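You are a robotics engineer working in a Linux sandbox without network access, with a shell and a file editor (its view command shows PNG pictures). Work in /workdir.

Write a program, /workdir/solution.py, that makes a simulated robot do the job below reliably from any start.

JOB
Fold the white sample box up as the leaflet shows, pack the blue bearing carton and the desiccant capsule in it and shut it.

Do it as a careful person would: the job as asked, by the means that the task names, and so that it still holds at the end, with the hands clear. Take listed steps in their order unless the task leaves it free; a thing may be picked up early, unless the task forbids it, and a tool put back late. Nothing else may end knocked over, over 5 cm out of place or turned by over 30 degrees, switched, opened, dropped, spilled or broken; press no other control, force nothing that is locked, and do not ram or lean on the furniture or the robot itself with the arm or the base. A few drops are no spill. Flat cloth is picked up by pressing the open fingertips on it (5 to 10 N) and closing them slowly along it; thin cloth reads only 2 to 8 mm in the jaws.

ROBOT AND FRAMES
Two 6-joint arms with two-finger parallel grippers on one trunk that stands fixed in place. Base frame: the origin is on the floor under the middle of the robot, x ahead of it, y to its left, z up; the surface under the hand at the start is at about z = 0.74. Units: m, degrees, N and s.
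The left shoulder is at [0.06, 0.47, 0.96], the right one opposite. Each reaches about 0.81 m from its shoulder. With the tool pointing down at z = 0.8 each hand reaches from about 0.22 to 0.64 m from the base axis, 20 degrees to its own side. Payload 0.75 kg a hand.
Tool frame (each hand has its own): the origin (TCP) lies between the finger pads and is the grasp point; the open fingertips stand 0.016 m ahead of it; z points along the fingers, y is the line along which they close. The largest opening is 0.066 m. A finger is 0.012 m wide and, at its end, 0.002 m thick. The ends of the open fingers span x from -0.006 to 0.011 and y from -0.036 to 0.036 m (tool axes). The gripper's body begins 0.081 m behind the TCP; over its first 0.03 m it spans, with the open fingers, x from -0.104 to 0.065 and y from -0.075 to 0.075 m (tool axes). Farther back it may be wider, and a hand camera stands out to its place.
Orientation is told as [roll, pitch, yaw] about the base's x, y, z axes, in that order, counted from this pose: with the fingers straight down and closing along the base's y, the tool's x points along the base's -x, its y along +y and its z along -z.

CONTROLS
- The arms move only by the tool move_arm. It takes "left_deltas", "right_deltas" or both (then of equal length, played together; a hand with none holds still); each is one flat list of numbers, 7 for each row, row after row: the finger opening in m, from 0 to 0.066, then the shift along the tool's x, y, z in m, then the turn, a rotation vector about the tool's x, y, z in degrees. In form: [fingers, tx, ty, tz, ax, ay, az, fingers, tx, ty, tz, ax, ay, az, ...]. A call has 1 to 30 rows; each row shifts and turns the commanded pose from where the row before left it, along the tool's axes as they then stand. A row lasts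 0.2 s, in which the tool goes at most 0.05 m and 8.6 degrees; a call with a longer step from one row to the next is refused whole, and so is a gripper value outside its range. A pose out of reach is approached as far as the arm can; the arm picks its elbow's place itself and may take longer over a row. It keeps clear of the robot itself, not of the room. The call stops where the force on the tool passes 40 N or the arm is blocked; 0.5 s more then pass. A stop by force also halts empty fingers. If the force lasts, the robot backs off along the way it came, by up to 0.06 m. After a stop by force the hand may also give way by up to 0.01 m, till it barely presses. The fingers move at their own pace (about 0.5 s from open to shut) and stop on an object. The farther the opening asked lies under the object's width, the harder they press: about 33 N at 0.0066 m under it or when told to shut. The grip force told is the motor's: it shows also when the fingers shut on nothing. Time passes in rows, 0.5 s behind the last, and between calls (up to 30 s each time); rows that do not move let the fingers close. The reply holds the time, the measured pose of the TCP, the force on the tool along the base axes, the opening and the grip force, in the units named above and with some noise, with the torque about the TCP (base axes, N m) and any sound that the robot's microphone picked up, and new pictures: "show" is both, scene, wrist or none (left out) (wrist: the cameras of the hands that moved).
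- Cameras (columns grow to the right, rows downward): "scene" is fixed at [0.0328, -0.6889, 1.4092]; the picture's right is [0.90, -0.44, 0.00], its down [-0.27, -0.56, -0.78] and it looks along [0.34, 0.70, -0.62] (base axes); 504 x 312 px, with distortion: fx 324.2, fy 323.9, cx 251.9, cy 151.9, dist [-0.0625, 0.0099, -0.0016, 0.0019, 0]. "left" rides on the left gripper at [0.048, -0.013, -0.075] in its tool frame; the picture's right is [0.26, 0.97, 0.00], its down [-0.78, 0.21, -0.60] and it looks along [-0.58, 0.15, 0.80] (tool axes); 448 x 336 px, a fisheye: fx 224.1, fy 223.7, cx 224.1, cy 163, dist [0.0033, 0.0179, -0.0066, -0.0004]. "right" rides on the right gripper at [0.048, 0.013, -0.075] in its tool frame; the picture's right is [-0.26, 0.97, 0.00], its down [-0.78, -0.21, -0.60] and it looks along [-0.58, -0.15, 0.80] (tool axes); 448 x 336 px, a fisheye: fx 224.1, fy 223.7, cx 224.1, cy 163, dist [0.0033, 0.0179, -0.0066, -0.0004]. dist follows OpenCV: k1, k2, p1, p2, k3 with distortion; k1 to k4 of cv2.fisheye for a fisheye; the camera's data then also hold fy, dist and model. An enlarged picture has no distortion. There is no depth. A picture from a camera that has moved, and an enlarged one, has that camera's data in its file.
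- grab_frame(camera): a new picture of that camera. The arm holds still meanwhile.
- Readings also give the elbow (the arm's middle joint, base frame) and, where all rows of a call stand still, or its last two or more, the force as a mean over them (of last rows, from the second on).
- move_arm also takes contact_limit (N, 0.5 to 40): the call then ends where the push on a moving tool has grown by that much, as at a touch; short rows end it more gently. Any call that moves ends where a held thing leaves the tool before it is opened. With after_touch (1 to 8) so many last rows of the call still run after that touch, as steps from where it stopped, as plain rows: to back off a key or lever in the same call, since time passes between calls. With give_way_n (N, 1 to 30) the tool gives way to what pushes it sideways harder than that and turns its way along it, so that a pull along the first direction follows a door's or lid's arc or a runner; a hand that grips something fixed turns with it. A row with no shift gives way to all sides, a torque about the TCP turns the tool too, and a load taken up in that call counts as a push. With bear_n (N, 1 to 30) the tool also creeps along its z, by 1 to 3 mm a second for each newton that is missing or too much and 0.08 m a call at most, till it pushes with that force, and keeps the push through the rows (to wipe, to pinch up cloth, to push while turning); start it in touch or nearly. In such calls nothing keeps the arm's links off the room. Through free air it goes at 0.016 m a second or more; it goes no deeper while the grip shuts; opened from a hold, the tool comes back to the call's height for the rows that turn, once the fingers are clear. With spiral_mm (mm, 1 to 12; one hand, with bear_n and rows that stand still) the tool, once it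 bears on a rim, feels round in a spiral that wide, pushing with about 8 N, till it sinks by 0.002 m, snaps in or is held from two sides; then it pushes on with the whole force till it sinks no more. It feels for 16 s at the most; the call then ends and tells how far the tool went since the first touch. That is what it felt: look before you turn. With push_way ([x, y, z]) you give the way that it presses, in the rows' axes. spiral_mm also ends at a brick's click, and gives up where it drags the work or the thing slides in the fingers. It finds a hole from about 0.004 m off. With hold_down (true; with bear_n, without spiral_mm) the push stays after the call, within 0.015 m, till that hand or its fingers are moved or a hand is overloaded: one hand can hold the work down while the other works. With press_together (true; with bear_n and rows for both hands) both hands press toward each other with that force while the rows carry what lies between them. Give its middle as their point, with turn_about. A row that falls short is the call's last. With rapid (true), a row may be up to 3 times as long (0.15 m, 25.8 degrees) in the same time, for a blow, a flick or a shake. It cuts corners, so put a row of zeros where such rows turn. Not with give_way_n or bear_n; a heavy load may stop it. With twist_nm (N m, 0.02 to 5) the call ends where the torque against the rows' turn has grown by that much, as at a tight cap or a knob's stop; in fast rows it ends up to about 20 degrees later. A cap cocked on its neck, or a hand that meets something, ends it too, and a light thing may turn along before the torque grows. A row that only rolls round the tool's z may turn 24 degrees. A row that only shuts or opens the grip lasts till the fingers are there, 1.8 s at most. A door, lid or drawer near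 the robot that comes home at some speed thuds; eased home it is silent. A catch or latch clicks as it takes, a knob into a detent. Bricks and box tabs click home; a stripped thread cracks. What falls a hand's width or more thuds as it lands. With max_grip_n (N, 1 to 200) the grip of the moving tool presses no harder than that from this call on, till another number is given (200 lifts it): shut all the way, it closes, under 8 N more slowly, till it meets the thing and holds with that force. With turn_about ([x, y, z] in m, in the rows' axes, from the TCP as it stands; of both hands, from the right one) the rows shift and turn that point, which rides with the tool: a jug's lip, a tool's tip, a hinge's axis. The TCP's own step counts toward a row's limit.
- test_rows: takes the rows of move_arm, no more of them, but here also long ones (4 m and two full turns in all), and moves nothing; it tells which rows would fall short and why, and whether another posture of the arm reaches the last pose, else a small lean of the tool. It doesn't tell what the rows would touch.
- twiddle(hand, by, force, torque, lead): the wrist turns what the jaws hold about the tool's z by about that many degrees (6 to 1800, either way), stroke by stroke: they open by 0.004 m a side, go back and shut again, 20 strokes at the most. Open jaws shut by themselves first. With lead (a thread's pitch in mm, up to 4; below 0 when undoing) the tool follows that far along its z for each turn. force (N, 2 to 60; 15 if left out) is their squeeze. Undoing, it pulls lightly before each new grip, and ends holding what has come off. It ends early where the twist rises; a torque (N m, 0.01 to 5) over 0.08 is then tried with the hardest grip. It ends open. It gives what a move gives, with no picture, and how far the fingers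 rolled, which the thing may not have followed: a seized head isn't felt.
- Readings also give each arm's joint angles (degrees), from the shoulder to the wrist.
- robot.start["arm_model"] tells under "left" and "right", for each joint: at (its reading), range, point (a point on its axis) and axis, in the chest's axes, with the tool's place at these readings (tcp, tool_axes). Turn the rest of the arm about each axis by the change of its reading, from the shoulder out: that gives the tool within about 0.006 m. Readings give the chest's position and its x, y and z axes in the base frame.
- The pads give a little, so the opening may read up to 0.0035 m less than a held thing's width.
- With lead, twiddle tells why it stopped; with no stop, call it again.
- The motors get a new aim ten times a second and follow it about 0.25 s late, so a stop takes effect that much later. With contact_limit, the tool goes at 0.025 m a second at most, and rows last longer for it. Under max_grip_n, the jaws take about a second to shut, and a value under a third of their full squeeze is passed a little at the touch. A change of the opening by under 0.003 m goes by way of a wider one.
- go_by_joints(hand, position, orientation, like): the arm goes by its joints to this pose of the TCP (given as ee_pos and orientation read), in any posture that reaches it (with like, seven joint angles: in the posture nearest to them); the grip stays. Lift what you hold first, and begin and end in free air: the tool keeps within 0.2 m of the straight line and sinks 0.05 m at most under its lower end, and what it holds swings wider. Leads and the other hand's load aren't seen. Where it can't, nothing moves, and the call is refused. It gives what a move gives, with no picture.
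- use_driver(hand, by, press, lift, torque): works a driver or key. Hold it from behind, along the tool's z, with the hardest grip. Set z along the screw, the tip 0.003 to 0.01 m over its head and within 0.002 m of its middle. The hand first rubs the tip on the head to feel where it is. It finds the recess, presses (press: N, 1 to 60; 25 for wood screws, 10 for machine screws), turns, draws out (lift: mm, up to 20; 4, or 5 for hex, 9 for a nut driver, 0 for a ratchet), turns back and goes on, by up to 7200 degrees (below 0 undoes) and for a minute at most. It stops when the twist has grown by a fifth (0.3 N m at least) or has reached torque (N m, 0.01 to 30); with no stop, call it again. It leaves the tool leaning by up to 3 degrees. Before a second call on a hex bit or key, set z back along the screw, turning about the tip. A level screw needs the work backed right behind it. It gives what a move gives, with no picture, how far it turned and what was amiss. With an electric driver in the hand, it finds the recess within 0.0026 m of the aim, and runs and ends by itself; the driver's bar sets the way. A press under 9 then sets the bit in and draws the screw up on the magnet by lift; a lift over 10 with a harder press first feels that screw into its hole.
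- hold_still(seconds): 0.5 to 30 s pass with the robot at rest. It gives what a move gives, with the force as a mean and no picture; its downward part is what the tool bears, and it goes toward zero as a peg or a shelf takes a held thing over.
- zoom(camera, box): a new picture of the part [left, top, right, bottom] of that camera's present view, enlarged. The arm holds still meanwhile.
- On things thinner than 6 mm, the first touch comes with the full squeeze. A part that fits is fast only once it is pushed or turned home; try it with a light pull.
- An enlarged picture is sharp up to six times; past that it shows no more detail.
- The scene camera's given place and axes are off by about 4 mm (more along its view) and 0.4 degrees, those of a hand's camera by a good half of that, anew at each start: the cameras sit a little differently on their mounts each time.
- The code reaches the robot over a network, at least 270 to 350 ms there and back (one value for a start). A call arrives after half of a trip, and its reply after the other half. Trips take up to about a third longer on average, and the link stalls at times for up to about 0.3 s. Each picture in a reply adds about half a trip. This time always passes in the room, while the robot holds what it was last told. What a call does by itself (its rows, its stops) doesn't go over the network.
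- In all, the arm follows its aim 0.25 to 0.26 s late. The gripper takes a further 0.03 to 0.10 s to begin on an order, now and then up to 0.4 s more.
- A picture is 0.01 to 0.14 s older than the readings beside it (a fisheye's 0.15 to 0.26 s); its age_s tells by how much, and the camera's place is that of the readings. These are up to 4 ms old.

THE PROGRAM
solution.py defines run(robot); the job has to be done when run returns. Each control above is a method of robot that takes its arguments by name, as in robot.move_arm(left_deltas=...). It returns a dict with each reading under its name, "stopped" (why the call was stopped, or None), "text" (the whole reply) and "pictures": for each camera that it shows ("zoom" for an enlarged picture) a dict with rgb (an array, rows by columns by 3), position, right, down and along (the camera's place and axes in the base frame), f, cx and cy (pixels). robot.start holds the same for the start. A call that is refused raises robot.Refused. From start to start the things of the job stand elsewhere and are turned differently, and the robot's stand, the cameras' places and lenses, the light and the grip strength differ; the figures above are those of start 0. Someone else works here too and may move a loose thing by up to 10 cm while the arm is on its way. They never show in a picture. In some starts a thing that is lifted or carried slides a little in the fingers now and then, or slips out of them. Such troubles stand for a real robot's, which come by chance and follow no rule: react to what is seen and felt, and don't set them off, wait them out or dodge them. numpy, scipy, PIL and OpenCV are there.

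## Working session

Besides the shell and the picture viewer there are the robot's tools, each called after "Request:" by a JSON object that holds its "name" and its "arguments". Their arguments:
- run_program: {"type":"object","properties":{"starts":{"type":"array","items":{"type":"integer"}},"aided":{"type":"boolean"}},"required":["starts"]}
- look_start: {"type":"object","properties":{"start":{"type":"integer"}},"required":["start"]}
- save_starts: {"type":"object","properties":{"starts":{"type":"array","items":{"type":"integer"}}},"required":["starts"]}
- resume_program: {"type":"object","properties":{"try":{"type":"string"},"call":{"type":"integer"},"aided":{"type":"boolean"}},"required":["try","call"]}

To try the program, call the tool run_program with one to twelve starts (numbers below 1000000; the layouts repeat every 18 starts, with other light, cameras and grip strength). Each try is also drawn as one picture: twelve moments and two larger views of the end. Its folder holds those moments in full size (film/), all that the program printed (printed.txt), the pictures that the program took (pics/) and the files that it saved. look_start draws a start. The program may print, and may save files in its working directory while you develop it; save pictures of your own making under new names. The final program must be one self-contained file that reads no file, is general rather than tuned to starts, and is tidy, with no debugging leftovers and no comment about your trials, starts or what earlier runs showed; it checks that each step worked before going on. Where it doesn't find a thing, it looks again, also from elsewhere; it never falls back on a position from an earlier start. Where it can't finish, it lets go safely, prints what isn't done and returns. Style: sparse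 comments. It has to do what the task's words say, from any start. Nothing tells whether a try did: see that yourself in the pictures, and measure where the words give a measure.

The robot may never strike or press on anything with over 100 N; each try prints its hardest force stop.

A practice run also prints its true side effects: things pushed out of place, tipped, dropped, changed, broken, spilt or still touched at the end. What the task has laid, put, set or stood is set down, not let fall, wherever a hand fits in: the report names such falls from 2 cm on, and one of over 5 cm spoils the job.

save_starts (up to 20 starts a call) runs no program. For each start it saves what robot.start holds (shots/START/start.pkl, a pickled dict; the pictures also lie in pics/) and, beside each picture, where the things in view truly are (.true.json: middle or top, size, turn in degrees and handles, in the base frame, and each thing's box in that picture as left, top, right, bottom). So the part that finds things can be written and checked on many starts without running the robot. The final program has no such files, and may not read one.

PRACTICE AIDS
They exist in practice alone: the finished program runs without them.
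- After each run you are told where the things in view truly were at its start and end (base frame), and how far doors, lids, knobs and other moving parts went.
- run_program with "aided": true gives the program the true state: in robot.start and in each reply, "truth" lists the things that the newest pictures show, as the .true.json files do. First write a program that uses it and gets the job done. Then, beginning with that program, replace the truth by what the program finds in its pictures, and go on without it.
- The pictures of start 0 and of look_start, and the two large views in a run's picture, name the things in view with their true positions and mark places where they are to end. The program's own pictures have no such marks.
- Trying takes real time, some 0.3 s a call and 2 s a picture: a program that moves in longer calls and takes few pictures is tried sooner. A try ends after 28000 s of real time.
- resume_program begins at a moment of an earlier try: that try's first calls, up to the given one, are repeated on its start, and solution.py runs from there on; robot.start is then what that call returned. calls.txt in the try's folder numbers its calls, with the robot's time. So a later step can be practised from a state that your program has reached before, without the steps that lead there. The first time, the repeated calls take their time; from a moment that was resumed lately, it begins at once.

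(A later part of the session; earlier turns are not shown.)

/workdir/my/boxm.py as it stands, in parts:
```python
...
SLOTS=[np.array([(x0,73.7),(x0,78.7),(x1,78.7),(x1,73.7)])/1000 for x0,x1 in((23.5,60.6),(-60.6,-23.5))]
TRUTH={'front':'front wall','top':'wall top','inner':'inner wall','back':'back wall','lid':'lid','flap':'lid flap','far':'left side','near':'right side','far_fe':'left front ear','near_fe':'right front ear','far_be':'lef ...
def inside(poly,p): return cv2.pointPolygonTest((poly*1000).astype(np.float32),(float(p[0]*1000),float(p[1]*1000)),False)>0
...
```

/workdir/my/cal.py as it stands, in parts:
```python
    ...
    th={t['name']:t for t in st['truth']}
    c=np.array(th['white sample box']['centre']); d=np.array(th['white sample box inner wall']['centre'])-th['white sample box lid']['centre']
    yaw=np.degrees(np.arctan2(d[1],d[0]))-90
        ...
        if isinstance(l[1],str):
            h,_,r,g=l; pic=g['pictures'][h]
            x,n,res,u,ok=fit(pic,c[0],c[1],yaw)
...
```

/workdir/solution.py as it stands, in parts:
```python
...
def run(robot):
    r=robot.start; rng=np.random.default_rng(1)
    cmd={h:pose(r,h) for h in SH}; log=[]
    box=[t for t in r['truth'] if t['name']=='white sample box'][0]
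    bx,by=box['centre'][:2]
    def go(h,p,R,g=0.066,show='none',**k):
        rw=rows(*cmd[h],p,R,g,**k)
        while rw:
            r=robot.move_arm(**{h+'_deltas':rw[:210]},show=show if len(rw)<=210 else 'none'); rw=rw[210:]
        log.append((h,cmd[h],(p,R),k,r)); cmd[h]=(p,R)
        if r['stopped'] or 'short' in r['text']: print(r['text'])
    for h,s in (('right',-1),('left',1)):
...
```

```bash
mkdir -p /workdir/src; cd /workdir; cat > src/10_kin.py <<'E'
"""Fold the sample box as its leaflet shows, pack the carton and the capsule, and shut it."""
import cv2
import numpy as np
from scipy.ndimage import map_coordinates
from scipy.spatial.transform import Rotation as Rot

MM = 0.001
DEG = np.pi / 180
TABLE = 0.74
OPEN = 0.066
HANDS = ("left", "right")
EX, EY, EZ = np.eye(3)


class Trouble(Exception):
    pass


# ---------------------------------------------------------------- geometry

def vec(*v):
    return np.array(v, float)


def unit(v):
    return np.asarray(v, float) / (np.linalg.norm(v) + 1e-12)


def rx(a):
    c, s = np.cos(a), np.sin(a)
    return np.array([[1, 0, 0], [0, c, -s], [0, s, c]])


def ry(a):
    c, s = np.cos(a), np.sin(a)
    return np.array([[c, 0, s], [0, 1, 0], [-s, 0, c]])


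def rz(a):
    c, s = np.cos(a), np.sin(a)
    return np.array([[c, -s, 0], [s, c, 0], [0, 0, 1]])


def rotation(v):
    return cv2.Rodrigues(np.asarray(v, float))[0]


def rotvec(R):
    return Rot.from_matrix(R).as_rotvec()


def wrap(a, period=2 * np.pi):
    return (a + period / 2) % period - period / 2


DOWN = np.diag([-1.0, 1.0, -1.0])


def aim(yaw, lean_x=0.0, lean_y=0.0):
    """Tool axes: turned by yaw, the fingers then swung toward +x and +y (all in degrees)."""
    return rotation(vec(lean_y, -lean_x, 0) * DEG) @ rz(yaw * DEG) @ DOWN


# ---------------------------------------------------------------- arm kinematics

UPPER, FORE, WRIST = np.hypot(0.06, 0.3), 0.3, 0.2
UPPER_BEND = np.arctan2(0.06, 0.3)
LINK_TO_TOOL = np.array([[0, 0, 1.0], [0, 1, 0], [-1, 0, 0]])
SHOULDER = {"left": vec(0.06, 0.47, 0.96), "right": vec(0.06, -0.47, 0.96)}
JOINT_RANGE = np.array([[-170, 170], [-100, 66], [17, 174], [-170, 170], [6, 122], [-170, 170]]) * DEG


def forward(hand, q):
    """TCP, tool axes, and the axis and a point of each joint."""
    A = rz(q[0])
    shoulder = SHOULDER[hand]
    elbow = shoulder + (A @ ry(q[1] + UPPER_BEND))[:, 2] * UPPER
    B = A @ ry(q[1] + q[2] - np.pi / 2)
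    wrist = elbow + B[:, 0] * FORE
    C = B @ rx(q[3])
    D = C @ ry(q[4])
    axes = np.array([A[:, 2], A[:, 1], A[:, 1], B[:, 0], C[:, 1], D[:, 0]])
    points = np.array([shoulder, shoulder, elbow, wrist, wrist, wrist])
    return wrist + D[:, 0] * WRIST, D @ rx(q[5]) @ LINK_TO_TOOL, axes, points


def inverse(hand, p, R):
    """Joint angles with the elbow up; the arm is stretched toward a pose that is too far."""
    d = p - R[:, 2] * WRIST - SHOULDER[hand]
    heading, out = np.arctan2(d[1], d[0]), np.hypot(d[0], d[1])
    span = np.clip(np.hypot(out, d[2]), 0.05, UPPER + FORE - 1e-6)
    lift = np.arctan2(out, d[2]) - np.arccos((UPPER ** 2 + span ** 2 - FORE ** 2) / (2 * UPPER * span)) - UPPER_BEND
    bend = np.pi - np.arccos((UPPER ** 2 + FORE ** 2 - span ** 2) / (2 * UPPER * FORE)) + UPPER_BEND
    M = (rz(heading) @ ry(lift + bend - np.pi / 2)).T @ R @ LINK_TO_TOOL.T
    return vec(heading, lift, bend, np.arctan2(M[1, 0], -M[2, 0]), np.arccos(np.clip(M[0, 0], -1, 1)),
               np.arctan2(M[0, 1], M[0, 2]))


def in_range(q):
    return bool(np.all(q >= JOINT_RANGE[:, 0]) and np.all(q <= JOINT_RANGE[:, 1]))


E
cat > src/20_model.py <<'E'
# ---------------------------------------------------------------- the blank
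# Box frame: origin on the table under the middle of the floor panel, y toward the rolled front wall,
# x toward the "far" side wall. Outlines are in mm, anticlockwise.

HALF = 1.4 * MM


def mirrored(points):
    return [(-x, y) for x, y in points[::-1]]


def both_halves(points):
    return points + mirrored(points)


def make_panels():
    """name: (parent, point on the hinge, hinge axis, outline)"""
    panels = {
        "floor": (None, (0, 0), (1, 0), both_halves([(76.5, -81.6), (76.5, 81.6)])),
        "front": ("floor", (0, 81.6), (1, 0), both_halves([(76.5, 81.6), (77.8, 87.7), (77.8, 131.7), (73.6, 131.7)])),
        "top": ("front", (0, 130.7), (1, 0), both_halves([(73.6, 131.7), (73.5, 137.4)])),
        "inner": ("top", (0, 137.4), (1, 0), both_halves(
            [(73.5, 137.4), (70.7, 185.9), (59.7, 185.9), (57.5, 188.9), (26.6, 188.9), (24.2, 185.9)])),
        "back": ("floor", (0, -81.6), (-1, 0), both_halves([(72.4, -131.2), (76.2, -131.2), (76.2, -81.6)])),
        "lid": ("back", (0, -130.7), (-1, 0), both_halves(
            [(67, -284.6), (72.4, -284.6), (72.4, -277.5), (72.4, -137.5), (72.4, -131.2)])),
        "flap": ("lid", (0, -283.6), (-1, 0), both_halves([(55.1, -324.7), (67, -284.6)])),
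    }
    for side, s in (("far", 1), ("near", -1)):
        flip = list if s > 0 else mirrored
        panels[side] = ("floor", (76.5 * s, 0), (0, -s), flip(
            [(76.5, -79), (80.2, -79), (123.3, -79), (125.2, -79), (125.2, 79), (123.3, 79), (80.2, 79), (76.5, 79)]))
        panels[side + " front ear"] = (side, (0, 78.2), (1, 0), flip(
            [(80.2, 79), (123.3, 79), (123.3, 119.5), (113.4, 139.3), (80.2, 139.3)]))
        panels[side + " back ear"] = (side, (0, -78.2), (-1, 0), flip(
            [(80.2, -134.2), (113.3, -134.2), (123.3, -114.3), (123.3, -79), (80.2, -79)]))
        panels[side + " wing"] = ("lid", (71.9 * s, 0), (0, -s), flip(
            [(72.4, -277.5), (112.6, -261), (112.6, -181.8), (104.9, -166.2), (96.7, -153.5), (88, -144),
             (80, -138.7), (72.4, -137.5)]))
    return {name: (parent, vec(*pivot, 0) * MM, vec(*axis, 0), np.array(outline) * MM)
            for name, (parent, pivot, axis, outline) in panels.items()}


PANELS = make_panels()
NAMES = list(PANELS)
HINGES = NAMES[1:]
SLOTS = [np.array([(a, 73.7), (a, 78.7), (b, 78.7), (b, 73.7)]) * MM for a, b in ((23.5, 60.6), (-60.6, -23.5))]


def within(outline, p):
    return cv2.pointPolygonTest((outline / MM).astype(np.float32), (float(p[0] / MM), float(p[1] / MM)), False) > 0


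def sample_edges(step=4 * MM):
    """Points along all outlines: panel, place, outward normal, and the panel across a crease (-1 at a cut)."""
    found = []
    for k, name in enumerate(NAMES):
        for outline in [PANELS[name][3]] + (SLOTS if name == "floor" else []):
            for a, b in zip(outline, np.roll(outline, -1, 0)):
                length = np.linalg.norm(b - a)
                if length < 7 * MM:
                    continue
                along = (b - a) / length
                out = vec(along[1], -along[0])
                n = max(1, int((length - 3 * MM) / step))
                for s in (np.arange(n) + 0.5) / n * (length - 3 * MM) + 1.5 * MM:
                    p = a + s * along
                    across = [j for j, m in enumerate(NAMES) if j != k and within(PANELS[m][3], p + out * 0.6 * MM)]
                    found.append((k, [*p, 0], [*out, 0], across[0] if across else -1))
    return [np.array(column) for column in zip(*found)]


EDGE_PANEL, EDGE_POINT, EDGE_OUT, EDGE_ACROSS = sample_edges()


class Box:
    """Place of the box on the table and the angle of each crease (degrees)."""

    def __init__(self, x=0.0, y=0.0, yaw=0.0, angles=None):
        self.x, self.y, self.yaw = x, y, yaw
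        self.angles = dict.fromkeys(HINGES, 0.0) | (angles or {})

    def copy(self, angles=None):
        return Box(self.x, self.y, self.yaw, self.angles | (angles or {}))

    @property
    def R(self):
        return rz(self.yaw)

    def at(self, x, y, z):
        """A point given in mm in the box frame, in the base frame."""
        return vec(self.x, self.y, TABLE) + self.R @ vec(x, y, z) * MM

    def local(self, p):
        return self.R.T @ (p - vec(self.x, self.y, TABLE)) / MM

    def frames(self):
        """For each panel, what carries a point of the flat blank's mid-plane to the base frame."""
        frames = {"floor": (self.R, vec(self.x, self.y, TABLE + HALF))}
        for name in HINGES:
            parent, pivot, axis, _ = PANELS[name]
            R, t = frames[parent]
            turn = rotation(axis * self.angles[name] * DEG)
            frames[name] = (R @ turn, t + R @ (pivot - turn @ pivot))
        return frames


E
cat > src/30_cam.py <<'E'
# ---------------------------------------------------------------- cameras

class View:
    """A picture with its lens and the camera's pose (columns of R: right, down, along)."""

    def __init__(self, picture):
        self.rgb = np.asarray(picture["rgb"])
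        self.size = vec(self.rgb.shape[1], self.rgb.shape[0])
        self.focal = vec(picture["f"], picture.get("fy", picture["f"]))
        self.centre = vec(picture["cx"], picture["cy"])
        self.model, self.dist = picture.get("model"), picture.get("dist")
        self.told_p = np.array(picture["position"], float)
        self.told_R = Rot.from_matrix(np.array([picture[k] for k in ("right", "down", "along")]).T).as_matrix()
        self.p, self.R = self.told_p, self.told_R
        self.hand = self.q = None
        self.white = cv2.GaussianBlur(self.rgb.min(2).astype(np.float32), (0, 0), 0.6)

    def lens(self, c):
        x, y, z = c[..., 0], c[..., 1], c[..., 2]
        if self.model == "fisheye":
            r = np.hypot(x, y) + 1e-12
            t = np.minimum(np.arctan2(r, z), 1.5)
            k, t2 = self.dist, t * t
            s = t * (1 + t2 * (k[0] + t2 * (k[1] + t2 * (k[2] + t2 * k[3])))) / r
            a, b = x * s, y * s
        else:
            z = np.maximum(z, 1e-3)
            a, b = x / z, y / z
            if self.dist is not None:
                k1, k2, p1, p2, k3 = self.dist
                r2 = np.minimum(a * a + b * b, 2.0)
                g = 1 + r2 * (k1 + r2 * (k2 + r2 * k3))
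                a, b = (a * g + 2 * p1 * a * b + p2 * (r2 + 2 * a * a),
                        b * g + p1 * (r2 + 2 * b * b) + 2 * p2 * a * b)
        return np.stack([a, b], -1) * self.focal + self.centre

    def project(self, points):
        return self.lens((points - self.p) @ self.R)

    def rays(self, pixels):
        d = (np.asarray(pixels, float).reshape(-1, 2) - self.centre) / self.focal
        if self.model == "fisheye":
            r = np.hypot(d[:, 0], d[:, 1]) + 1e-12
            t, k = r.copy(), self.dist
            for _ in range(8):
                t2 = t * t
                t = r / (1 + t2 * (k[0] + t2 * (k[1] + t2 * (k[2] + t2 * k[3]))))
            c = np.c_[d * (np.sin(t) / r)[:, None], np.cos(t)]
        else:
            if self.dist is not None:
                d = cv2.undistortPoints(d[:, None], np.eye(3), np.asarray(self.dist, float))[:, 0]
            c = np.c_[d, np.ones(len(d))]
        return c @ self.R.T

    def on_plane(self, pixels, z):
        d = self.rays(pixels)
        return self.p + d * ((z - self.p[2]) / np.minimum(d[:, 2], -1e-3))[:, None]

    def shows(self, pixels, margin=3):
        ok = np.all((pixels > margin) & (pixels < self.size - 1 - margin), -1)
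        if self.model == "fisheye":
            ok &= np.linalg.norm((pixels - self.centre) / self.focal, axis=-1) < 1.03
        return ok

    def sample(self, pixels, image=None):
        image = self.white if image is None else image
        return map_coordinates(image, [pixels[..., 1], pixels[..., 0]], order=1, mode="nearest")


def image_normals(view, points, along, outward):
    pixels = view.project(points)
    t = view.project(points + along * 1e-4) - pixels
    n = np.stack([t[:, 1], -t[:, 0]], 1) / (np.linalg.norm(t, axis=1)[:, None] + 1e-12)
    return pixels, n * np.where(((view.project(points + outward * 1e-4) - pixels) * n).sum(1) < 0, -1, 1)[:, None]


def steepest_fall(view, pixels, normals, reach):
    """Along each normal: offset of the steepest fall in whiteness, and the values before and behind it."""
    steps = np.arange(-reach - 3, reach + 3.01, 0.5)
    line = pixels[:, None] + steps[None, :, None] * normals[:, None]
    value = view.sample(line)
    fall = value[:, :-4] - value[:, 4:]
    i, k = np.arange(len(pixels)), fall[:, 4:-4].argmax(1) + 4
    a, b, c = fall[i, k - 1], fall[i, k], fall[i, k + 1]
    offset = steps[k + 2] + 0.5 * np.clip(0.5 * (a - c) / np.minimum(a - 2 * b + c, -1e-6), -1, 1)
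    ok = view.shows(line[:, 0]) & view.shows(line[:, -1]) & (b >= a) & (b >= c)
    return offset, value[i, k - 1], value[i, k + 7], b * ok


def jacobian(f, x, steps):
    base = f(x)
    return base, np.stack([(f(x + np.eye(len(x))[k] * s) - base) / s for k, s in enumerate(steps)], -1)


def flat_outline(box):
    cut = EDGE_ACROSS < 0
    R, t = box.frames()["floor"]
    return (EDGE_POINT[cut] + EZ * HALF) @ R.T + t, EDGE_OUT[cut] @ R.T


def outline_score(view, white, inner, outer):
    """How well bright card inside and darker table outside bear out an outline, given in camera axes."""
    a, b = view.lens(inner), view.lens(outer)
    ok = view.shows(a) & view.shows(b)
    a, b = [np.clip(np.rint(u), 0, view.size - 1).astype(int) for u in (a, b)]
    card, table = white[a[..., 1], a[..., 0]], white[b[..., 1], b[..., 0]]
    return (np.clip(card - table, -20, 40) * (ok & (table > 0.25 * card))).sum(-1)


def locate_camera(view, box, spread):
    """Moves the view's pose onto the flat blank's outline; gives the information matrix of the fit, or None."""
    points, out = flat_outline(box)
    white = cv2.GaussianBlur(view.white, (0, 0), 1.5)
    inner, outer = [(points[::4] + out[::4] * d - view.p) @ view.R for d in (-6 * MM, 6 * MM)]
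    grid, rolls = np.arange(-spread, spread + 0.1, 0.6), np.arange(-spread, spread + 0.1, 2.0)
    turns = Rot.from_rotvec(np.stack(np.meshgrid(grid, grid, rolls), -1).reshape(-1, 3) * DEG).as_matrix()
    view.R = view.R @ turns[outline_score(view, white, inner @ turns, outer @ turns).argmax()]
    p0, R0 = view.p, view.R
    weak = np.diag(1 / vec(*[0.03] * 3, *[0.2] * 3) ** 2)
    for reach in (8, 6, 4, 3, 2, 2, 2):
        pixels, normals = image_normals(view, points, np.cross(EZ, out), out)
        offset, card, table, fall = steepest_fall(view, pixels, normals, reach)
        ok = (fall > 12) & (table > 0.22 * card) & (card > 110)
        if ok.sum() < 80:
            return None
        P, n = points[ok], normals[ok]
        _, J = jacobian(lambda x: (view.lens((P - view.p - x[:3]) @ rotation(x[3:]) @ view.R) * n).sum(1),
                        np.zeros(6), [1e-5] * 6)
        x, r = np.zeros(6), offset[ok]
        drift = np.r_[view.p - p0, rotvec(view.R @ R0.T)]
        for _ in range(6):
            w = 1 / (1 + ((r - J @ x) / max(0.4, reach / 5)) ** 2)
            info = (J.T * w) @ J
            x = np.linalg.solve(info + weak, (J.T * w) @ r - weak @ drift)
        view.p, view.R = view.p + x[:3], rotation(x[3:]) @ view.R
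    return info if (np.abs(r - J @ x) < 0.6).sum() > max(80, 0.7 * len(r)) else None


class Calibration:
    """Offsets of the joints' readings and of the cameras' mounts, fitted to sightings of the flat blank."""

    ARM_PRIOR = np.r_[vec(1.5, 1, 1, 3, 2.5, 3) * DEG, [2.5 * MM] * 3, [0.3 * DEG] * 3]
    PRIOR = np.r_[ARM_PRIOR, ARM_PRIOR, [7 * MM] * 3, [0.5 * DEG] * 3]
    FLOOR = np.diag(np.r_[[0.3 * MM] * 3, [0.04 * DEG] * 3] ** 2)

    def __init__(self):
        self.x = np.zeros(30)
        self.sightings = []

    def part(self, hand, x=None):
        x = self.x if x is None else x
        return {"left": x[:12], "right": x[12:24], None: x[24:]}[hand]

    def offsets(self, hand):
        return self.part(hand)[:6]

    def camera(self, view, x=None):
        c = self.part(view.hand, x)
        if view.hand is None:
            return view.told_p + c[:3], rotation(c[3:]) @ view.told_R
        p0, R0 = forward(view.hand, view.q)[:2]
        p, R = forward(view.hand, view.q + c[:6])[:2]
        return p + R @ (R0.T @ (view.told_p - p0) + c[6:9]), R @ rotation(c[9:]) @ R0.T @ view.told_R

    def place(self, view):
        view.p, view.R = self.camera(view)
        return view

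    def add(self, view, box, info):
        """Takes in a camera pose found against the box, and corrects the offsets and the box."""
        weight = np.linalg.cholesky(np.linalg.inv(np.linalg.inv(info + np.eye(6)) * 0.5 ** 2 + self.FLOOR)).T
        turn = np.kron(np.eye(2), box.R)
        self.sightings.append((view, box.local(view.p) * MM, box.R.T @ view.R, weight @ turn))
        x = np.r_[self.x, box.x, box.y, box.yaw]
        for _ in range(3):
            r, J = jacobian(self.misfit, x, [1e-6] * 33)
            x = x - np.linalg.lstsq(J, r, rcond=None)[0]
        self.x, (box.x, box.y, box.yaw) = x[:30], x[30:]
        return np.abs(self.misfit(x)[-6:]).max()

    def misfit(self, x):
        box, out = Box(*x[30:]), [x[:30] / self.PRIOR]
        for view, seen_p, seen_R, weight in self.sightings:
            p, R = self.camera(view, x[:30])
            turn = cv2.Rodrigues(box.R.T @ R @ seen_R.T)[0][:, 0]
            out.append(weight @ np.r_[box.local(p) * MM - seen_p, turn])
        return np.concatenate(out)


E
cat > src/40_robot.py <<'E'
# ---------------------------------------------------------------- moving the arms

TIP = vec(2.0, 0, 16.0) * MM
PLAY = vec(0.08, 0.7, 0.45, 0.15, 0.25, 0.22) * DEG
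SAG = vec(0, 0.28, 0.08, 0.25, 0, -0.05) * DEG
STIFFNESS = vec(45, 230, 200, 12, 37, 10)


class Pose:
    """Where the point between the fingertips is to be, the tool's axes, the opening and the push (N)."""

    def __init__(self, p, R, gap, force=(0, 0, 0)):
        self.p, self.R, self.gap, self.force = np.array(p, float), R, gap, np.array(force, float)

    def but(self, **changes):
        return Pose(**(vars(self) | changes))

    def shifted(self, d):
        return self.but(p=self.p + d)

    def toward(self, other, t):
        return Pose(self.p + (other.p - self.p) * t, rotation(rotvec(other.R @ self.R.T) * t) @ self.R,
                    self.gap + (other.gap - self.gap) * t, self.force + (other.force - self.force) * t)


class Arm:
    """Turns true poses into rows, allowing for the readings' offsets and the joints' play and softness."""

    def __init__(self, hand, calibration, reply):
        self.hand, self.calibration = hand, calibration
        self.read(reply)
        self.sag = SAG.copy()
        self.resync()

    def read(self, reply):
        h = self.hand
        self.told = (np.array(reply[h + "_ee_pos"]),
                     Rot.from_euler("xyz", reply[h + "_orientation"], degrees=True).as_matrix() @ DOWN)
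        self.q = inverse(h, *self.told)
        self.gap, self.force = reply[h + "_finger_gap"], np.array(reply[h + "_ft_force"])

    def resync(self):
        self.commanded = self.told
        self.lag = np.zeros(6)
        self.wanted = self.q
        self.goal = self.pose

    @property
    def pose(self):
        p, R = forward(self.hand, self.q + self.calibration.offsets(self.hand))[:2]
        return Pose(p + R @ TIP, R, self.gap)

    def joints(self, pose):
        return inverse(self.hand, pose.p - pose.R @ TIP, pose.R) - self.calibration.offsets(self.hand)

    def reaches(self, pose):
        return in_range(self.joints(pose))

    def row(self, pose):
        q = self.joints(pose)
        if not in_range(q):
            raise Trouble(f"the {self.hand} hand cannot reach {pose.p.round(3)}")
        self.lag = np.clip(self.lag + 3 * (q - self.wanted), -PLAY, PLAY)
        _, _, axes, points = forward(self.hand, q)
        give = np.cross(axes, pose.p - points) @ pose.force / STIFFNESS
        p, R = forward(self.hand, q + self.lag - self.sag + give)[:2]
        p0, R0 = self.commanded
        shift, turn = R0.T @ (p - p0), rotvec(R0.T @ R)
        scale = min(1.0, 0.048 / (np.linalg.norm(shift) + 1e-9), 8.4 * DEG / (np.linalg.norm(turn) + 1e-9))
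        shift, turn = shift * scale, turn * scale
        self.commanded, self.wanted, self.goal = (p0 + R0 @ shift, R0 @ rotation(turn)), q, pose
        return [float(v) for v in (np.clip(pose.gap, 0, OPEN), *shift, *turn / DEG)]

    def learn(self):
        """After a move through free air: takes up a share of what the joints fell short by."""
        self.sag += 0.4 * np.clip(self.q - self.wanted, -0.6 * DEG, 0.6 * DEG)


class Rig:
    def __init__(self, robot):
        self.robot = robot
        self.calibration = Calibration()
        self.arms = {h: Arm(h, self.calibration, robot.start) for h in HANDS}
        self.left, self.right = self.arms["left"], self.arms["right"]

    def take(self, reply):
        for arm in self.arms.values():
            arm.read(reply)
        return reply

    def move(self, step=30.0, turn=7.0, rest=0, free=False, **paths):
        """Takes each named hand through its poses, by at most step mm and turn degrees a row."""
        paths = {h: path if isinstance(path, list) else [path] for h, path in paths.items()}
        rows = {h: [] for h in paths}
        for k in range(max(map(len, paths.values()))):
            legs = {h: (self.arms[h].goal, path[min(k, len(path) - 1)]) for h, path in paths.items()}
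            n = int(np.ceil(max(max(np.linalg.norm(b.p - a.p) / MM / step, np.linalg.norm(b.force - a.force) / 4,
                                    np.linalg.norm(rotvec(b.R @ a.R.T)) / DEG / turn, 0.5)
                                for a, b in legs.values()) - 1e-6))
            for h, (a, b) in legs.items():
                rows[h] += [self.arms[h].row(a.toward(b, (i + 1) / n)) for i in range(n)]
        for h in paths:
            rows[h] += [self.arms[h].row(self.arms[h].goal) for _ in range(rest)]
        for first in range(0, len(next(iter(rows.values()))), 30):
            reply = self.take(self.robot.move_arm(**{h + "_deltas": sum(r[first:first + 30], []) for h, r in rows.items()}))
            if reply["stopped"]:
                for h in paths:
                    self.arms[h].resync()
                raise Trouble(reply["stopped"])
        if free:
            for h in paths:
                self.arms[h].learn()
        return reply

    def view(self, camera, picture=None):
        view = View(picture or self.robot.grab_frame(camera=camera)["pictures"][camera])
        if camera in HANDS:
            view.hand, view.q = camera, self.arms[camera].q
        return self.calibration.place(view)


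E
cat > my/dev.py <<'E'
# dev helpers (appended by build.py in practice only)
import pickle, os, glob, time
np.set_printoptions(suppress=True, precision=3, linewidth=200)
TRUTH={'front':'front wall','top':'wall top','inner':'inner wall','back':'back wall','lid':'lid','flap':'lid flap','far':'left side','near':'right side','far front ear':'left front ear','near front ear':'right front ear','far back ear':'left back ear','near back ear':'right back ear','far wing':'left lid wing','near wing':'right lid wing'}
SHORT={'front':'F','top':'T','inner':'I','back':'B','lid':'L','flap':'Fl','far':'far','near':'near','far front ear':'fFE','near front ear':'nFE','far back ear':'fBE','near back ear':'nBE','far wing':'fW','near wing':'nW'}
class Spy:
    def __init__(s, robot, n0=0):
        s.r=robot; s.start=robot.start; s.Refused=robot.Refused; s.n=n0; s.truth={}; s.fresh={}; s.clock=0; s.pics=[]; s.note(robot.start)
    def note(s, r):
        s.clock=r.get('clock',s.clock)
        if r.get('truth'):
            s.fresh={t['name']:t for t in r['truth']}; s.truth.update(s.fresh)
    def __getattr__(s, name):
        f=getattr(s.r,name)
        def g(**k):
            r=f(**k); s.n+=1; s.note(r); s.last=r
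            for key in r:
                if 'sound' in key or 'heard' in key or 'short' in key or 'click' in key: print('   ##',key,r[key] if not isinstance(r[key],dict) else '')
            return r
        return g
def true_box(spy):
    T=spy.truth; b=T['white sample box']; yaw=wrap((b['yaw']-180)*DEG)
    est=[]
    for n,full in TRUTH.items():
        t=spy.fresh.get('white sample box '+full)
        if t and n in('front','back','top','inner','lid','flap','far','near'):
            a=PANELS[n][2]; est.append(wrap(np.arctan2(t['axis'][1],t['axis'][0])-np.arctan2(a[1],a[0])-yaw))
    if est: yaw+=np.clip(np.mean(est),-.5*DEG,.5*DEG)
    return Box(b['centre'][0],b['centre'][1],yaw,{n:T['white sample box '+f]['now'] for n,f in TRUTH.items() if 'white sample box '+f in T})
def say_truth(spy):
    b=true_box(spy); t=spy.truth['white sample box']
    return f"[{spy.n}|{spy.clock:.0f}s] box {b.x:.3f} {b.y:.3f} z{t['centre'][2]:.3f} {b.yaw/DEG:.1f} tilt{t['tilt']} "+' '.join(f"{SHORT[n]}={a:.0f}"+('' if 'white sample box '+TRUTH[n] in spy.fresh else '?') for n,a in b.angles.items() if abs(a)>=1)
def save(job,name):
    spy=job.rig.robot; job.rig.robot=None
    pickle.dump((spy.n,spy.truth,dump(job)),open(f'ck_{name}.pkl','wb')); job.rig.robot=spy
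    print('CHECKPOINT',name,os.path.basename(os.getcwd()),'call',spy.n)
def dump(o,memo=None):
    memo={} if memo is None else memo
    if isinstance(o,(list,tuple)): return type(o)(dump(v,memo) for v in o)
    if isinstance(o,dict): return {k:dump(v,memo) for k,v in o.items()}
    if type(o).__name__ in globals() and hasattr(o,'__dict__') and not callable(o):
        if id(o) not in memo:
            memo[id(o)]=d={'__class__':type(o).__name__}; d.update({k:dump(v,memo) for k,v in vars(o).items() if not(type(o).__name__=='View' and isinstance(v,np.ndarray) and v.size>5000)})
        return memo[id(o)]
    return o
def undump(o,memo):
    if isinstance(o,(list,tuple)): return type(o)(undump(v,memo) for v in o)
    if isinstance(o,dict):
        if '__class__' not in o: return {k:undump(v,memo) for k,v in o.items()}
        if id(o) not in memo:
            c=globals()[o['__class__']]; memo[id(o)]=x=c.__new__(c); x.__dict__.update({k:undump(v,memo) for k,v in o.items() if k!='__class__'})
        return memo[id(o)]
    return o
def load(robot,run,name):
    n,truth,d=pickle.load(open(glob.glob(f'/workdir/runs/{run}*/ck_{name}.pkl')[0],'rb'))
    job=undump(d,{}); job.rig.robot=Spy(robot,n); job.rig.robot.truth=truth|job.rig.robot.truth
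    return job
def snap(job,label,cams=(),zoom=True):
    spy=job.rig.robot; k=len(spy.pics)
    if zoom:
        v=job.scene; c=job.box.at(0,0,30); u=v.project(c); r=0.21*v.focal[0]/np.linalg.norm(c-v.p)
        b=np.clip([u[0]-r,u[1]-r*.62,u[0]+r,u[1]+r*.62],0,[503,311,503,311])
        p=spy.zoom(camera='scene',box=[int(x) for x in b])['pictures']['zoom']; spy.pics.append((label,p['rgb']))
    for c in cams: spy.pics.append((label,spy.grab_frame(camera=c)['pictures'][c]['rgb']))
    print(label,say_truth(spy) if spy.truth else '')
def tips(job):
    out=''
    for h,a in job.rig.arms.items():
        out+=f" {h[0]}:{job.box.local(a.pose.p).round(1)} e{(job.box.R.T@(a.pose.p-a.goal.p)/MM).round(1)} g{a.gap/MM:.1f} F{(job.box.R.T@a.force).round()}"
    return out
def sheet(spy,cols=4):
    if not spy.pics: return
    ims=spy.pics[-16:]; rows=(len(ims)+cols-1)//cols; M=np.zeros((rows*313,cols*450,3),np.uint8)
    for k,(l,im) in enumerate(ims):
        s=min(450/im.shape[1],313/im.shape[0]); im=cv2.resize(im[...,::-1],None,fx=s,fy=s,interpolation=cv2.INTER_AREA)[:313,:450]; r,c=divmod(k,cols)
        M[r*313:r*313+im.shape[0],c*450:c*450+im.shape[1]]=im; cv2.putText(M,l,(c*450+3,r*313+15),0,0.55,(0,0,255),2)
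    cv2.imwrite('sheet.png',M); cv2.imwrite('/workdir/my/sheet.png',M)
def run(robot):
    import traceback
    global SPY
    SPY=None
    try: experiment(robot)
    except Exception: print(traceback.format_exc()[-700:])
    if SPY: sheet(SPY)
E
cat > build.py <<'E'
import sys,glob
s=''.join(open(f).read() for f in sorted(glob.glob('/workdir/src/*.py')))
if len(sys.argv)>1:
    s+='\n'+open('/workdir/my/dev.py').read()+'\n'+open(sys.argv[1]).read()
open('/workdir/solution.py','w').write(s.rstrip()+'\n')
compile(s,'solution.py','exec')
E
cat > my/e1.py <<'E'
class Job: pass
def experiment(robot):
    global SPY
    SPY=spy=Spy(robot); job=Job(); job.rig=rig=Rig(spy); job.box=box=true_box(spy); cal=rig.calibration
    job.scene=rig.view('scene',robot.start['pictures']['scene'])
    def sight(v,spread):
        t=time.time(); info=locate_camera(v,box,spread)
        print(v.hand,None if info is None else cal.add(v,box,info),round(time.time()-t,2),np.array([box.x,box.y,box.yaw/DEG]))
    sight(job.scene,2); sight(rig.view('right',robot.start['pictures']['right']),8)
    for h,s,o in (('right',-1,'left'),('left',1,'right')):
        rig.move(free=True,**{o:Pose([0.3,-s*0.33,0.95],aim(0),OPEN)})
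        for i,(x,y,z,yaw,lx,ly) in enumerate([(0.33,0.05,0.9,0,0,20),(0.3,0.1,0.87,50,-10,10),(0.33,0.06,0.87,100,20,35),(0.36,0.02,0.85,80,-25,35),(0.3,0.14,0.88,20,25,5)]):
            rig.move(free=True,rest=1,**{h:Pose([x,box.y*.5+s*y,z],aim(-s*yaw,lx,-s*ly),OPEN)})
            print(tips(job)); sight(rig.view(h),8 if i==0 else 2)
    print(true_box(spy).__dict__)
    for h in HANDS: print(h,cal.part(h)[:6]/DEG,cal.part(h)[6:9]/MM,cal.part(h)[9:]/DEG)
    rig.move(free=True,left=Pose([0.33,0.15,0.85],aim(0,0,-25),0),right=Pose([0.3,-0.2,0.85],aim(90,0,10),0))
    save(job,'cal')
    rig.move(free=True,left=Pose(box.at(0,30,25),box.R@aim(0,0,-35),0))
    print(tips(job))
    for z in (15,10,7,5,3):
        rig.move(step=3,left=Pose(box.at(0,30,z),box.R@aim(0,0,-35),0)); print(z,tips(job))
    for f in (3,6,9,12,15,10):
        rig.move(step=3,rest=2,left=rig.left.goal.but(force=[0,0,-f])); print(f,tips(job),(inverse('left',*rig.left.commanded)-rig.left.q)/DEG)
    snap(job,'hold',['left'])
    save(job,'hold')
E
python3 build.py my/e1.py
```

```text
(no output)
```

Request:
{"name": "run_program", "arguments": {"starts": [8], "aided": true}}

```text
start 8: the program ran to its end; ended at 8 s after 5 calls; force stops 0; side effects: none; picture: runs/007_start8/film.png
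truly, at the start (base frame, m): white sample box middle [0.344, -0.081, 0.741], turned 176.0 degrees; blue bearing carton middle [0.422, 0.155, 0.75], turned -72.0 degrees; white sample box inside top [0.344, -0.082, 0.743], turned 176.0 degrees; desiccant capsule middle [0.478, 0.235, 0.75], turned 71.0 degrees; white sample box left side middle [0.445, -0.087, 0.741], turned to -0.0 degrees (shut 90.0, open 0.0); white sample box right side middle [0.243, -0.074, 0.741], turned to -0.0 degrees (shut 90.0, open 0.0); white sample box inner wall middle [0.355, 0.081, 0.741], turned to 0.0 degrees (shut 90.0, open 0.0); white sample box front wall middle [0.351, 0.025, 0.741], turned to -0.0 degrees (shut 90.0, open 0.0); white sample box back wall middle [0.338, -0.187, 0.741], turned to -0.0 degrees (shut 90.0, open 0.0); white sample box wall top middle [0.353, 0.053, 0.741], turned to -0.0 degrees (shut 90.0, open 0.0); white sample box left back ear middle [0.438, -0.193, 0.741], turned to 0.0 degrees (shut 90.0, open 0.0); white sample box right back ear middle [0.237, -0.18, 0.741], turned to 0.0 degrees (shut 90.0, open 0.0); white sample box left front ear middle [0.452, 0.02, 0.741], turned to -0.0 degrees (shut 90.0, open 0.0); white sample box right front ear middle [0.25, 0.033, 0.741], turned to -0.0 degrees (shut 90.0, open 0.0); white sample box lid middle [0.331, -0.288, 0.741], turned to 0.0 degrees (shut 90.0, open 0.0); white sample box left lid wing middle [0.422, -0.296, 0.741], turned to 0.0 degrees (shut 90.0, open 0.0)
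truly, at the end (base frame, m): white sample box middle [0.344, -0.081, 0.741], turned 176.0 degrees; blue bearing carton middle [0.422, 0.155, 0.75], turned -72.0 degrees; white sample box inside top [0.344, -0.082, 0.743], turned 176.0 degrees; desiccant capsule middle [0.478, 0.235, 0.75], turned 71.0 degrees; white sample box back wall middle [0.338, -0.187, 0.741], turned to -0.0 degrees (shut 90.0, open 0.0); white sample box right back ear middle [0.237, -0.18, 0.741], turned to 0.0 degrees (shut 90.0, open 0.0); white sample box right side middle [0.243, -0.074, 0.741], turned to -0.0 degrees (shut 90.0, open 0.0); white sample box left back ear middle [0.438, -0.193, 0.741], turned to 0.0 degrees (shut 90.0, open 0.0); white sample box lid middle [0.331, -0.288, 0.741], turned to 0.0 degrees (shut 90.0, open 0.0); white sample box left side middle [0.445, -0.087, 0.741], turned to -0.0 degrees (shut 90.0, open 0.0); white sample box right lid wing middle [0.24, -0.285, 0.741], turned to 0.0 degrees (shut 90.0, open 0.0); white sample box front wall middle [0.351, 0.025, 0.741], turned to -0.0 degrees (shut 90.0, open 0.0); white sample box right front ear middle [0.25, 0.033, 0.741], turned to -0.0 degrees (shut 90.0, open 0.0); white sample box left lid wing middle [0.422, -0.296, 0.741], turned to 0.0 degrees (shut 90.0, open 0.0); white sample box wall top middle [0.353, 0.053, 0.741], turned to -0.0 degrees (shut 90.0, open 0.0); white sample box left front ear middle [0.452, 0.02, 0.741], turned to -0.0 degrees (shut 90.0, open 0.0)
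truly, parts that move: white sample box left side turns from 90 (shut) to 0 (open) degrees: -0 at the start, -0 to -0 on the way, -0 at the end; white sample box right side turns from 90 (shut) to 0 (open) degrees: -0 at the start, -0 to -0 on the way, -0 at the end; white sample box inner wall turns from 90 (shut) to 0 (open) degrees: 0 at the start, 0 to 0 on the way, 0 at the end; white sample box front wall turns from 90 (shut) to 0 (open) degrees: -0 at the start, -0 to -0 on the way, -0 at the end; white sample box back wall turns from 90 (shut) to 0 (open) degrees: -0 at the start, -0 to -0 on the way, -0 at the end; white sample box wall top turns from 90 (shut) to 0 (open) degrees: -0 at the start, -0 to -0 on the way, -0 at the end; white sample box left back ear turns from 90 (shut) to 0 (open) degrees: 0 at the start, 0 to 0 on the way, 0 at the end; white sample box right back ear turns from 90 (shut) to 0 (open) degrees: 0 at the start, 0 to 0 on the way, 0 at the end
None 0.15260628969811646 0.02 [ 0.338 -0.088 -3.688]
right 0.12423681323473829 0.29 [ 0.336 -0.08  -3.641]
 l:[-62.4 406.2 212.6] e[-0.8 -0.5  2.6] g66.3 F[ 7. -3.  2.] r:[ -4.  -11.  161.2] e[ 1.  -0.5  1.2] g66.0 F[ 8. 11. -1.]
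right 1.3193244989909463 0.27 [ 0.334 -0.077 -3.708]
 l:[-61.6 403.8 212.5] e[-0.9  0.   2.5] g66.3 F[ 4. -1.  0.] r:[-30.5 -64.6 130.8] e[-0.1 -0.9  0.8] g66.0 F[1. 2. 4.]
right 1.5371089217846965 0.05 [ 0.336 -0.078 -3.629]
most recent call last):
  File "solution.py", line 602, in run
    try: experiment(robot)
         ~~~~~~~~~~^^^^^^^
  File "solution.py", line 618, in experiment
    rig.move(free=True,rest=1,**{h:Pose([x,box.y*.5+s*y,z],aim(-s*yaw,lx,-s*ly),OPEN)})
    ~~~~~~~~^^^^^^^^^^^^^^^^^^^^^^^^^^^^^^^^^^^^^^^^^^^^^^^^^^^^^^^^^^^^^^^^^^^^^^^^^^^
  File "solution.py", line 499, in move
    rows[h] += [self.arms[h].row(a.toward(b, (i + 1) / n)) for i in range(n)]
                ~~~~~~~~~~~~~~~~^^^^^^^^^^^^^^^^^^^^^^^^^^
  File "solution.py", line 460, in row
    raise Trouble(f"the {self.hand} hand cannot reach {pose.p.round(3)}")
<run_path>.Trouble: the right hand cannot reach [ 0.33  -0.099  0.87 ]
```

```bash
cd /workdir; cat > my/mock.py <<'E'
# kinematic dry run: python3 my/mock.py START [run ckpt]
import sys,pickle,json,runpy,os,numpy as np
from scipy.spatial.transform import Rotation as Rot
os.makedirs('/tmp/mock',exist_ok=True); os.chdir('/tmp/mock')
G=runpy.run_path('/workdir/solution.py'); G=G['run'].__globals__
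s=int(sys.argv[1])
class Mock:
    class Refused(Exception): pass
    def __init__(m):
        m.start=pickle.load(open(f'/workdir/shots/{s}/start.pkl','rb'))
        m.truth=list({t['name']:t for c in ['scene','left','right'] for t in json.load(open(f'/workdir/shots/{s}/pics/000_{c}.true.json'))['things']}.values())
        m.start['truth']=m.truth; m.r={k:v for k,v in m.start.items() if k!='pictures'}
        m.P={h:(np.array(m.r[h+'_ee_pos']),Rot.from_euler('xyz',m.r[h+'_orientation'],degrees=True).as_matrix()@G['DOWN']) for h in G['HANDS']}
    def move_arm(m,**k):
        for h in G['HANDS']:
            if h+'_deltas' in k:
                p,R=m.P[h]
                for row in np.reshape(k[h+'_deltas'],(-1,7)): p=p+R@row[1:4]; R=R@G['rotation'](np.radians(row[4:]))
                m.P[h]=p,R; m.r[h+'_ee_pos']=p; m.r[h+'_orientation']=Rot.from_matrix(R@G['DOWN']).as_euler('xyz',degrees=True); m.r[h+'_finger_gap']=row[0]; n=len(k[h+'_deltas'])/7
        m.r['clock']+=n*.2+.85
        return dict(m.r)
    def hold_still(m,seconds): return dict(m.r)
    def grab_frame(m,camera): return {'pictures':{camera:m.start['pictures'][camera]}}
    def zoom(m,camera,box): return {'pictures':{'zoom':m.start['pictures'][camera]}}
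m=Mock()
G['locate_camera']=lambda *a:None
G['sheet']=lambda *a:None
if 'load' in G:
    ld=G['load']
    def load(robot,*a):
        tr=m.start.pop('truth'); m.r.pop('truth'); job=ld(robot,*a)
        for h,arm in job.rig.arms.items():
            m.P[h]=arm.commanded; m.r[h+'_ee_pos']=arm.told[0]; m.r[h+'_orientation']=Rot.from_matrix(arm.told[1]@G['DOWN']).as_euler('xyz',degrees=True)
        return job
    G['load']=load
G['Arm'].learn=lambda s:None
G['run'](m)
E
sed -i 's/(0.33,0.06,0.87,100,20,35),(0.36,0.02,0.85,80,-25,35)/(0.33,0.03,0.87,-30,15,25),(0.36,0.02,0.85,60,-25,25)/; s/(0.3,0.14,0.88,20,25,5)/(0.33,0.1,0.88,20,22,-5)/' my/e1.py; python3 build.py my/e1.py; python3 my/mock.py 8 | cut -c1-150 | tail -8
```

```text
3  l:[-1.1 31.5 -4.9] e[-1.1  1.5 -7.9] g0.0 F[1. 0. 0.] r:[ -34.2 -118.6  109.8] e[ 2.4  2.9 -0.2] g0.0 F[ 1. -0. -0.] [ 0.  0.  0.  0.  0. -0.]
6  l:[ -3.4  35.8 -11.9] e[ -3.4   5.8 -14.9] g0.0 F[1. 0. 0.] r:[ -34.2 -118.6  109.8] e[ 2.4  2.9 -0.2] g0.0 F[ 1. -0. -0.] [-0.  0. -0.  0. -0. -0.
9  l:[ -5.8  40.1 -18.8] e[ -5.8  10.1 -21.8] g0.0 F[1. 0. 0.] r:[ -34.2 -118.6  109.8] e[ 2.4  2.9 -0.2] g0.0 F[ 1. -0. -0.] [-0. -0.  0.  0.  0.  0.
12  l:[ -8.2  44.4 -25.7] e[ -8.2  14.4 -28.7] g0.0 F[1. 0. 0.] r:[ -34.2 -118.6  109.8] e[ 2.4  2.9 -0.2] g0.0 F[ 1. -0. -0.] [-0.  0. -0.  0.  0. -0
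15  l:[-10.7  48.9 -32.4] e[-10.7  18.9 -35.4] g0.0 F[1. 0. 0.] r:[ -34.2 -118.6  109.8] e[ 2.4  2.9 -0.2] g0.0 F[ 1. -0. -0.] [-0. -0.  0.  0. -0.  0
10  l:[ -6.6  41.5 -21.1] e[ -6.6  11.5 -24.1] g0.0 F[1. 0. 0.] r:[ -34.2 -118.6  109.8] e[ 2.4  2.9 -0.2] g0.0 F[ 1. -0. -0.] [-0.  0.  0.  0.  0. -0
hold [37|56s] box 0.344 -0.081 z0.741 -3.5 tilt0 
CHECKPOINT hold mock call 37
```

Request:
{"name": "run_program", "arguments": {"starts": [8], "aided": true}}

```text
start 8: the program ran to its end; ended at 64 s after 37 calls; force stops 0; side effects: sample box is still touched; picture: runs/008_start8/film.png
truly, at the start (base frame, m): white sample box middle [0.344, -0.081, 0.741], turned 176.0 degrees; blue bearing carton middle [0.422, 0.155, 0.75], turned -72.0 degrees; white sample box inside top [0.344, -0.082, 0.743], turned 176.0 degrees; desiccant capsule middle [0.478, 0.235, 0.75], turned 71.0 degrees; white sample box left side middle [0.445, -0.087, 0.741], turned to -0.0 degrees (shut 90.0, open 0.0); white sample box right side middle [0.243, -0.074, 0.741], turned to -0.0 degrees (shut 90.0, open 0.0); white sample box inner wall middle [0.355, 0.081, 0.741], turned to 0.0 degrees (shut 90.0, open 0.0); white sample box front wall middle [0.351, 0.025, 0.741], turned to -0.0 degrees (shut 90.0, open 0.0); white sample box back wall middle [0.338, -0.187, 0.741], turned to -0.0 degrees (shut 90.0, open 0.0); white sample box wall top middle [0.353, 0.053, 0.741], turned to -0.0 degrees (shut 90.0, open 0.0); white sample box left back ear middle [0.438, -0.193, 0.741], turned to 0.0 degrees (shut 90.0, open 0.0); white sample box right back ear middle [0.237, -0.18, 0.741], turned to 0.0 degrees (shut 90.0, open 0.0); white sample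 box left front ear middle [0.452, 0.02, 0.741], turned to -0.0 degrees (shut 90.0, open 0.0); white sample box right front ear middle [0.25, 0.033, 0.741], turned to -0.0 degrees (shut 90.0, open 0.0); white sample box lid middle [0.331, -0.288, 0.741], turned to 0.0 degrees (shut 90.0, open 0.0); white sample box left lid wing middle [0.422, -0.296, 0.741], turned to 0.0 degrees (shut 90.0, open 0.0)
truly, at the end (base frame, m): white sample box middle [0.344, -0.081, 0.741], turned 176.0 degrees; white sample box inside top [0.344, -0.082, 0.743], turned 176.0 degrees; desiccant capsule middle [0.478, 0.235, 0.75], turned 71.0 degrees; white sample box front wall middle [0.351, 0.026, 0.741], turned to 0.0 degrees (shut 90.0, open 0.0); white sample box wall top middle [0.353, 0.053, 0.742], turned to -0.0 degrees (shut 90.0, open 0.0); white sample box left side middle [0.445, -0.087, 0.741], turned to 0.0 degrees (shut 90.0, open 0.0); white sample box right side middle [0.243, -0.074, 0.741], turned to 0.0 degrees (shut 90.0, open 0.0); white sample box inner wall middle [0.355, 0.081, 0.742], turned to -0.0 degrees (shut 90.0, open 0.0); white sample box right front ear middle [0.25, 0.033, 0.742], turned to 0.0 degrees (shut 90.0, open 0.0); white sample box back wall middle [0.338, -0.187, 0.741], turned to 0.0 degrees (shut 90.0, open 0.0); white sample box right back ear middle [0.237, -0.18, 0.741], turned to 0.0 degrees (shut 90.0, open 0.0); white sample box lid middle [0.331, -0.287, 0.741], turned to -0.0 degrees (shut 90.0, open 0.0); white sample box right lid wing middle [0.24, -0.285, 0.741], turned to 0.0 degrees (shut 90.0, open 0.0); white sample box left back ear middle [0.438, -0.192, 0.741], turned to 0.0 degrees (shut 90.0, open 0.0); white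 sample box left lid wing middle [0.422, -0.296, 0.742], turned to 0.0 degrees (shut 90.0, open 0.0); white sample box lid flap middle [0.325, -0.384, 0.741], turned to -0.0 degrees (shut 90.0, open 0.0)
truly, parts that move: white sample box left side turns from 90 (shut) to 0 (open) degrees: -0 at the start, -0 to -0 on the way, 0 at the end; white sample box right side turns from 90 (shut) to 0 (open) degrees: -0 at the start, -0 to -0 on the way, 0 at the end; white sample box inner wall turns from 90 (shut) to 0 (open) degrees: 0 at the start, 0 to 0 on the way, -0 at the end; white sample box front wall turns from 90 (shut) to 0 (open) degrees: -0 at the start, -0 to -0 on the way, 0 at the end; white sample box back wall turns from 90 (shut) to 0 (open) degrees: -0 at the start, -0 to -0 on the way, 0 at the end; white sample box wall top turns from 90 (shut) to 0 (open) degrees: -0 at the start, -0 to -0 on the way, -0 at the end; white sample box left back ear turns from 90 (shut) to 0 (open) degrees: 0 at the start, 0 to 0 on the way, 0 at the end; white sample box right back ear turns from 90 (shut) to 0 (open) degrees: 0 at the start, 0 to 0 on the way, 0 at the end
.9 140.8] e[-0.1 -0.   0.8] g66.3 F[-0.  2.  2.] r:[ -25.7 -257.3  210.7] e[-2.1 -5.   0.7] g66.0 F[ 3.  2. -1.]
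left 1.0254078960951791 0.17 [ 0.341 -0.08  -3.962]
{'x': 0.344, 'y': -0.081, 'yaw': np.float64(-0.06108652381980163), 'angles': {'front': -0.0, 'top': -0.0, 'inner': 0.0, 'back': -0.0, 'lid': 0.0, 'flap': 0.0, 'far': -0.0, 'far front ear': -0.0, 'far back ear': 0.0, 'far wing': 0.0, 'near': -0.0, 'near front ear': -0.0, 'near back ear': 0.0, 'near wing': 0.0}}
left [-0.085 -0.193  0.72   0.687  0.088  2.02 ] [ 0.57  -1.279 -2.743] [ 0.027 -0.027  0.033]
right [-1.822  0.079  0.035  3.862  2.008 -3.963] [-3.246 -0.796  2.741] [-0.183 -0.076 -0.046]
CHECKPOINT cal 008_start8 call 23
 l:[ 0.9 31.9 25.4] e[0.9 1.9 0.4] g0.0 F[-7.  8.  3.] r:[ -32.4 -119.7  109. ] e[ 0.3  2.6 -1. ] g0.3 F[-5. -6.  2.]
15  l:[ 2.2 30.6 14.7] e[ 2.2  0.6 -0.3] g0.0 F[-7.  9.  5.] r:[ -32.2 -119.3  109.2] e[ 0.5  2.9 -0.8] g0.3 F[-4. -5.  2.]
10  l:[ 1.7 30.5 10.3] e[1.7 0.5 0.3] g0.0 F[-7.  8.  5.] r:[ -32.1 -119.1  109.2] e[ 0.6  3.1 -0.8] g0.3 F[-5. -5.  2.]
7  l:[ 2.6 29.7  6.7] e[ 2.6 -0.3 -0.3] g0.0 F[-7.  9.  6.] r:[ -31.7 -119.   109.4] e[ 1.   3.3 -0.6] g0.3 F[-4. -5.  1.]
5  l:[ 2.9 29.6  5.2] e[ 2.9 -0.4  0.2] g0.0 F[-7.  8.  6.] r:[ -31.6 -118.8  109.5] e[ 1.1  3.5 -0.5] g0.3 F[-3. -4.  3.]
3  l:[ 3.5 28.8  4.5] e[ 3.5 -1.2  1.5] g0.0 F[-4.  6.  5.] r:[ -31.5 -118.7  109.5] e[ 1.2  3.6 -0.5] g0.3 F[-4. -4.  2.]
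3  l:[ 3.8 28.3  3.8] e[ 3.8 -1.7  0.8] g0.0 F[-4.  5.  8.] r:[ -31.4 -118.5  109.6] e[ 1.3  3.8 -0.4] g0.3 F[-3. -4.  2.] [-0.007  0.782  0.377 -0.553  0.032  1.139]
6  l:[ 3.7 28.3  3.6] e[ 3.7 -1.7  0.6] g0.0 F[ 2. -2. 11.] r:[ -31.2 -118.4  109.8] e[ 1.5  3.9 -0.2] g0.3 F[-2. -3.  2.] [0.015 1.187 0.729 0.115 0.065 0.717]
9  l:[ 3.7 28.3  3.5] e[ 3.7 -1.7  0.5] g0.0 F[ 0. -3. 12.] r:[ -31.1 -118.1  109.8] e[ 1.6  4.1 -0.2] g0.3 F[-3. -3.  2.] [0.102 1.639 1.075 0.453 0.231 1.031]
12  l:[ 3.7 28.3  3.4] e[ 3.7 -1.7  0.4] g0.0 F[ 2. -5. 15.] r:[ -31.1 -118.   109.8] e[ 1.6  4.2 -0.2] g0.3 F[-3. -3.  2.] [0.161 2.098 1.332 1.114 0.43  0.792]
15  l:[ 3.6 28.3  3.4] e[ 3.6 -1.7  0.4] g0.0 F[ 2. -4. 20.] r:[ -31.  -117.9  109.8] e[ 1.7  4.3 -0.2] g0.3 F[-3. -3.  2.] [0.28  2.551 1.721 1.196 0.558 1.37 ]
10  l:[ 3.6 28.3  3.5] e[ 3.6 -1.7  0.5] g0.0 F[ 6. -6. 15.] r:[ -30.9 -117.9  109.9] e[ 1.8  4.4 -0.1] g0.3 F[-1. -3.  2.] [ 0.262  1.814  1.3   -0.328  0.304  1.198]
hold [37|62s] box 0.344 -0.081 z0.741 -3.5 tilt0 
CHECKPOINT hold 008_start8 call 37
```

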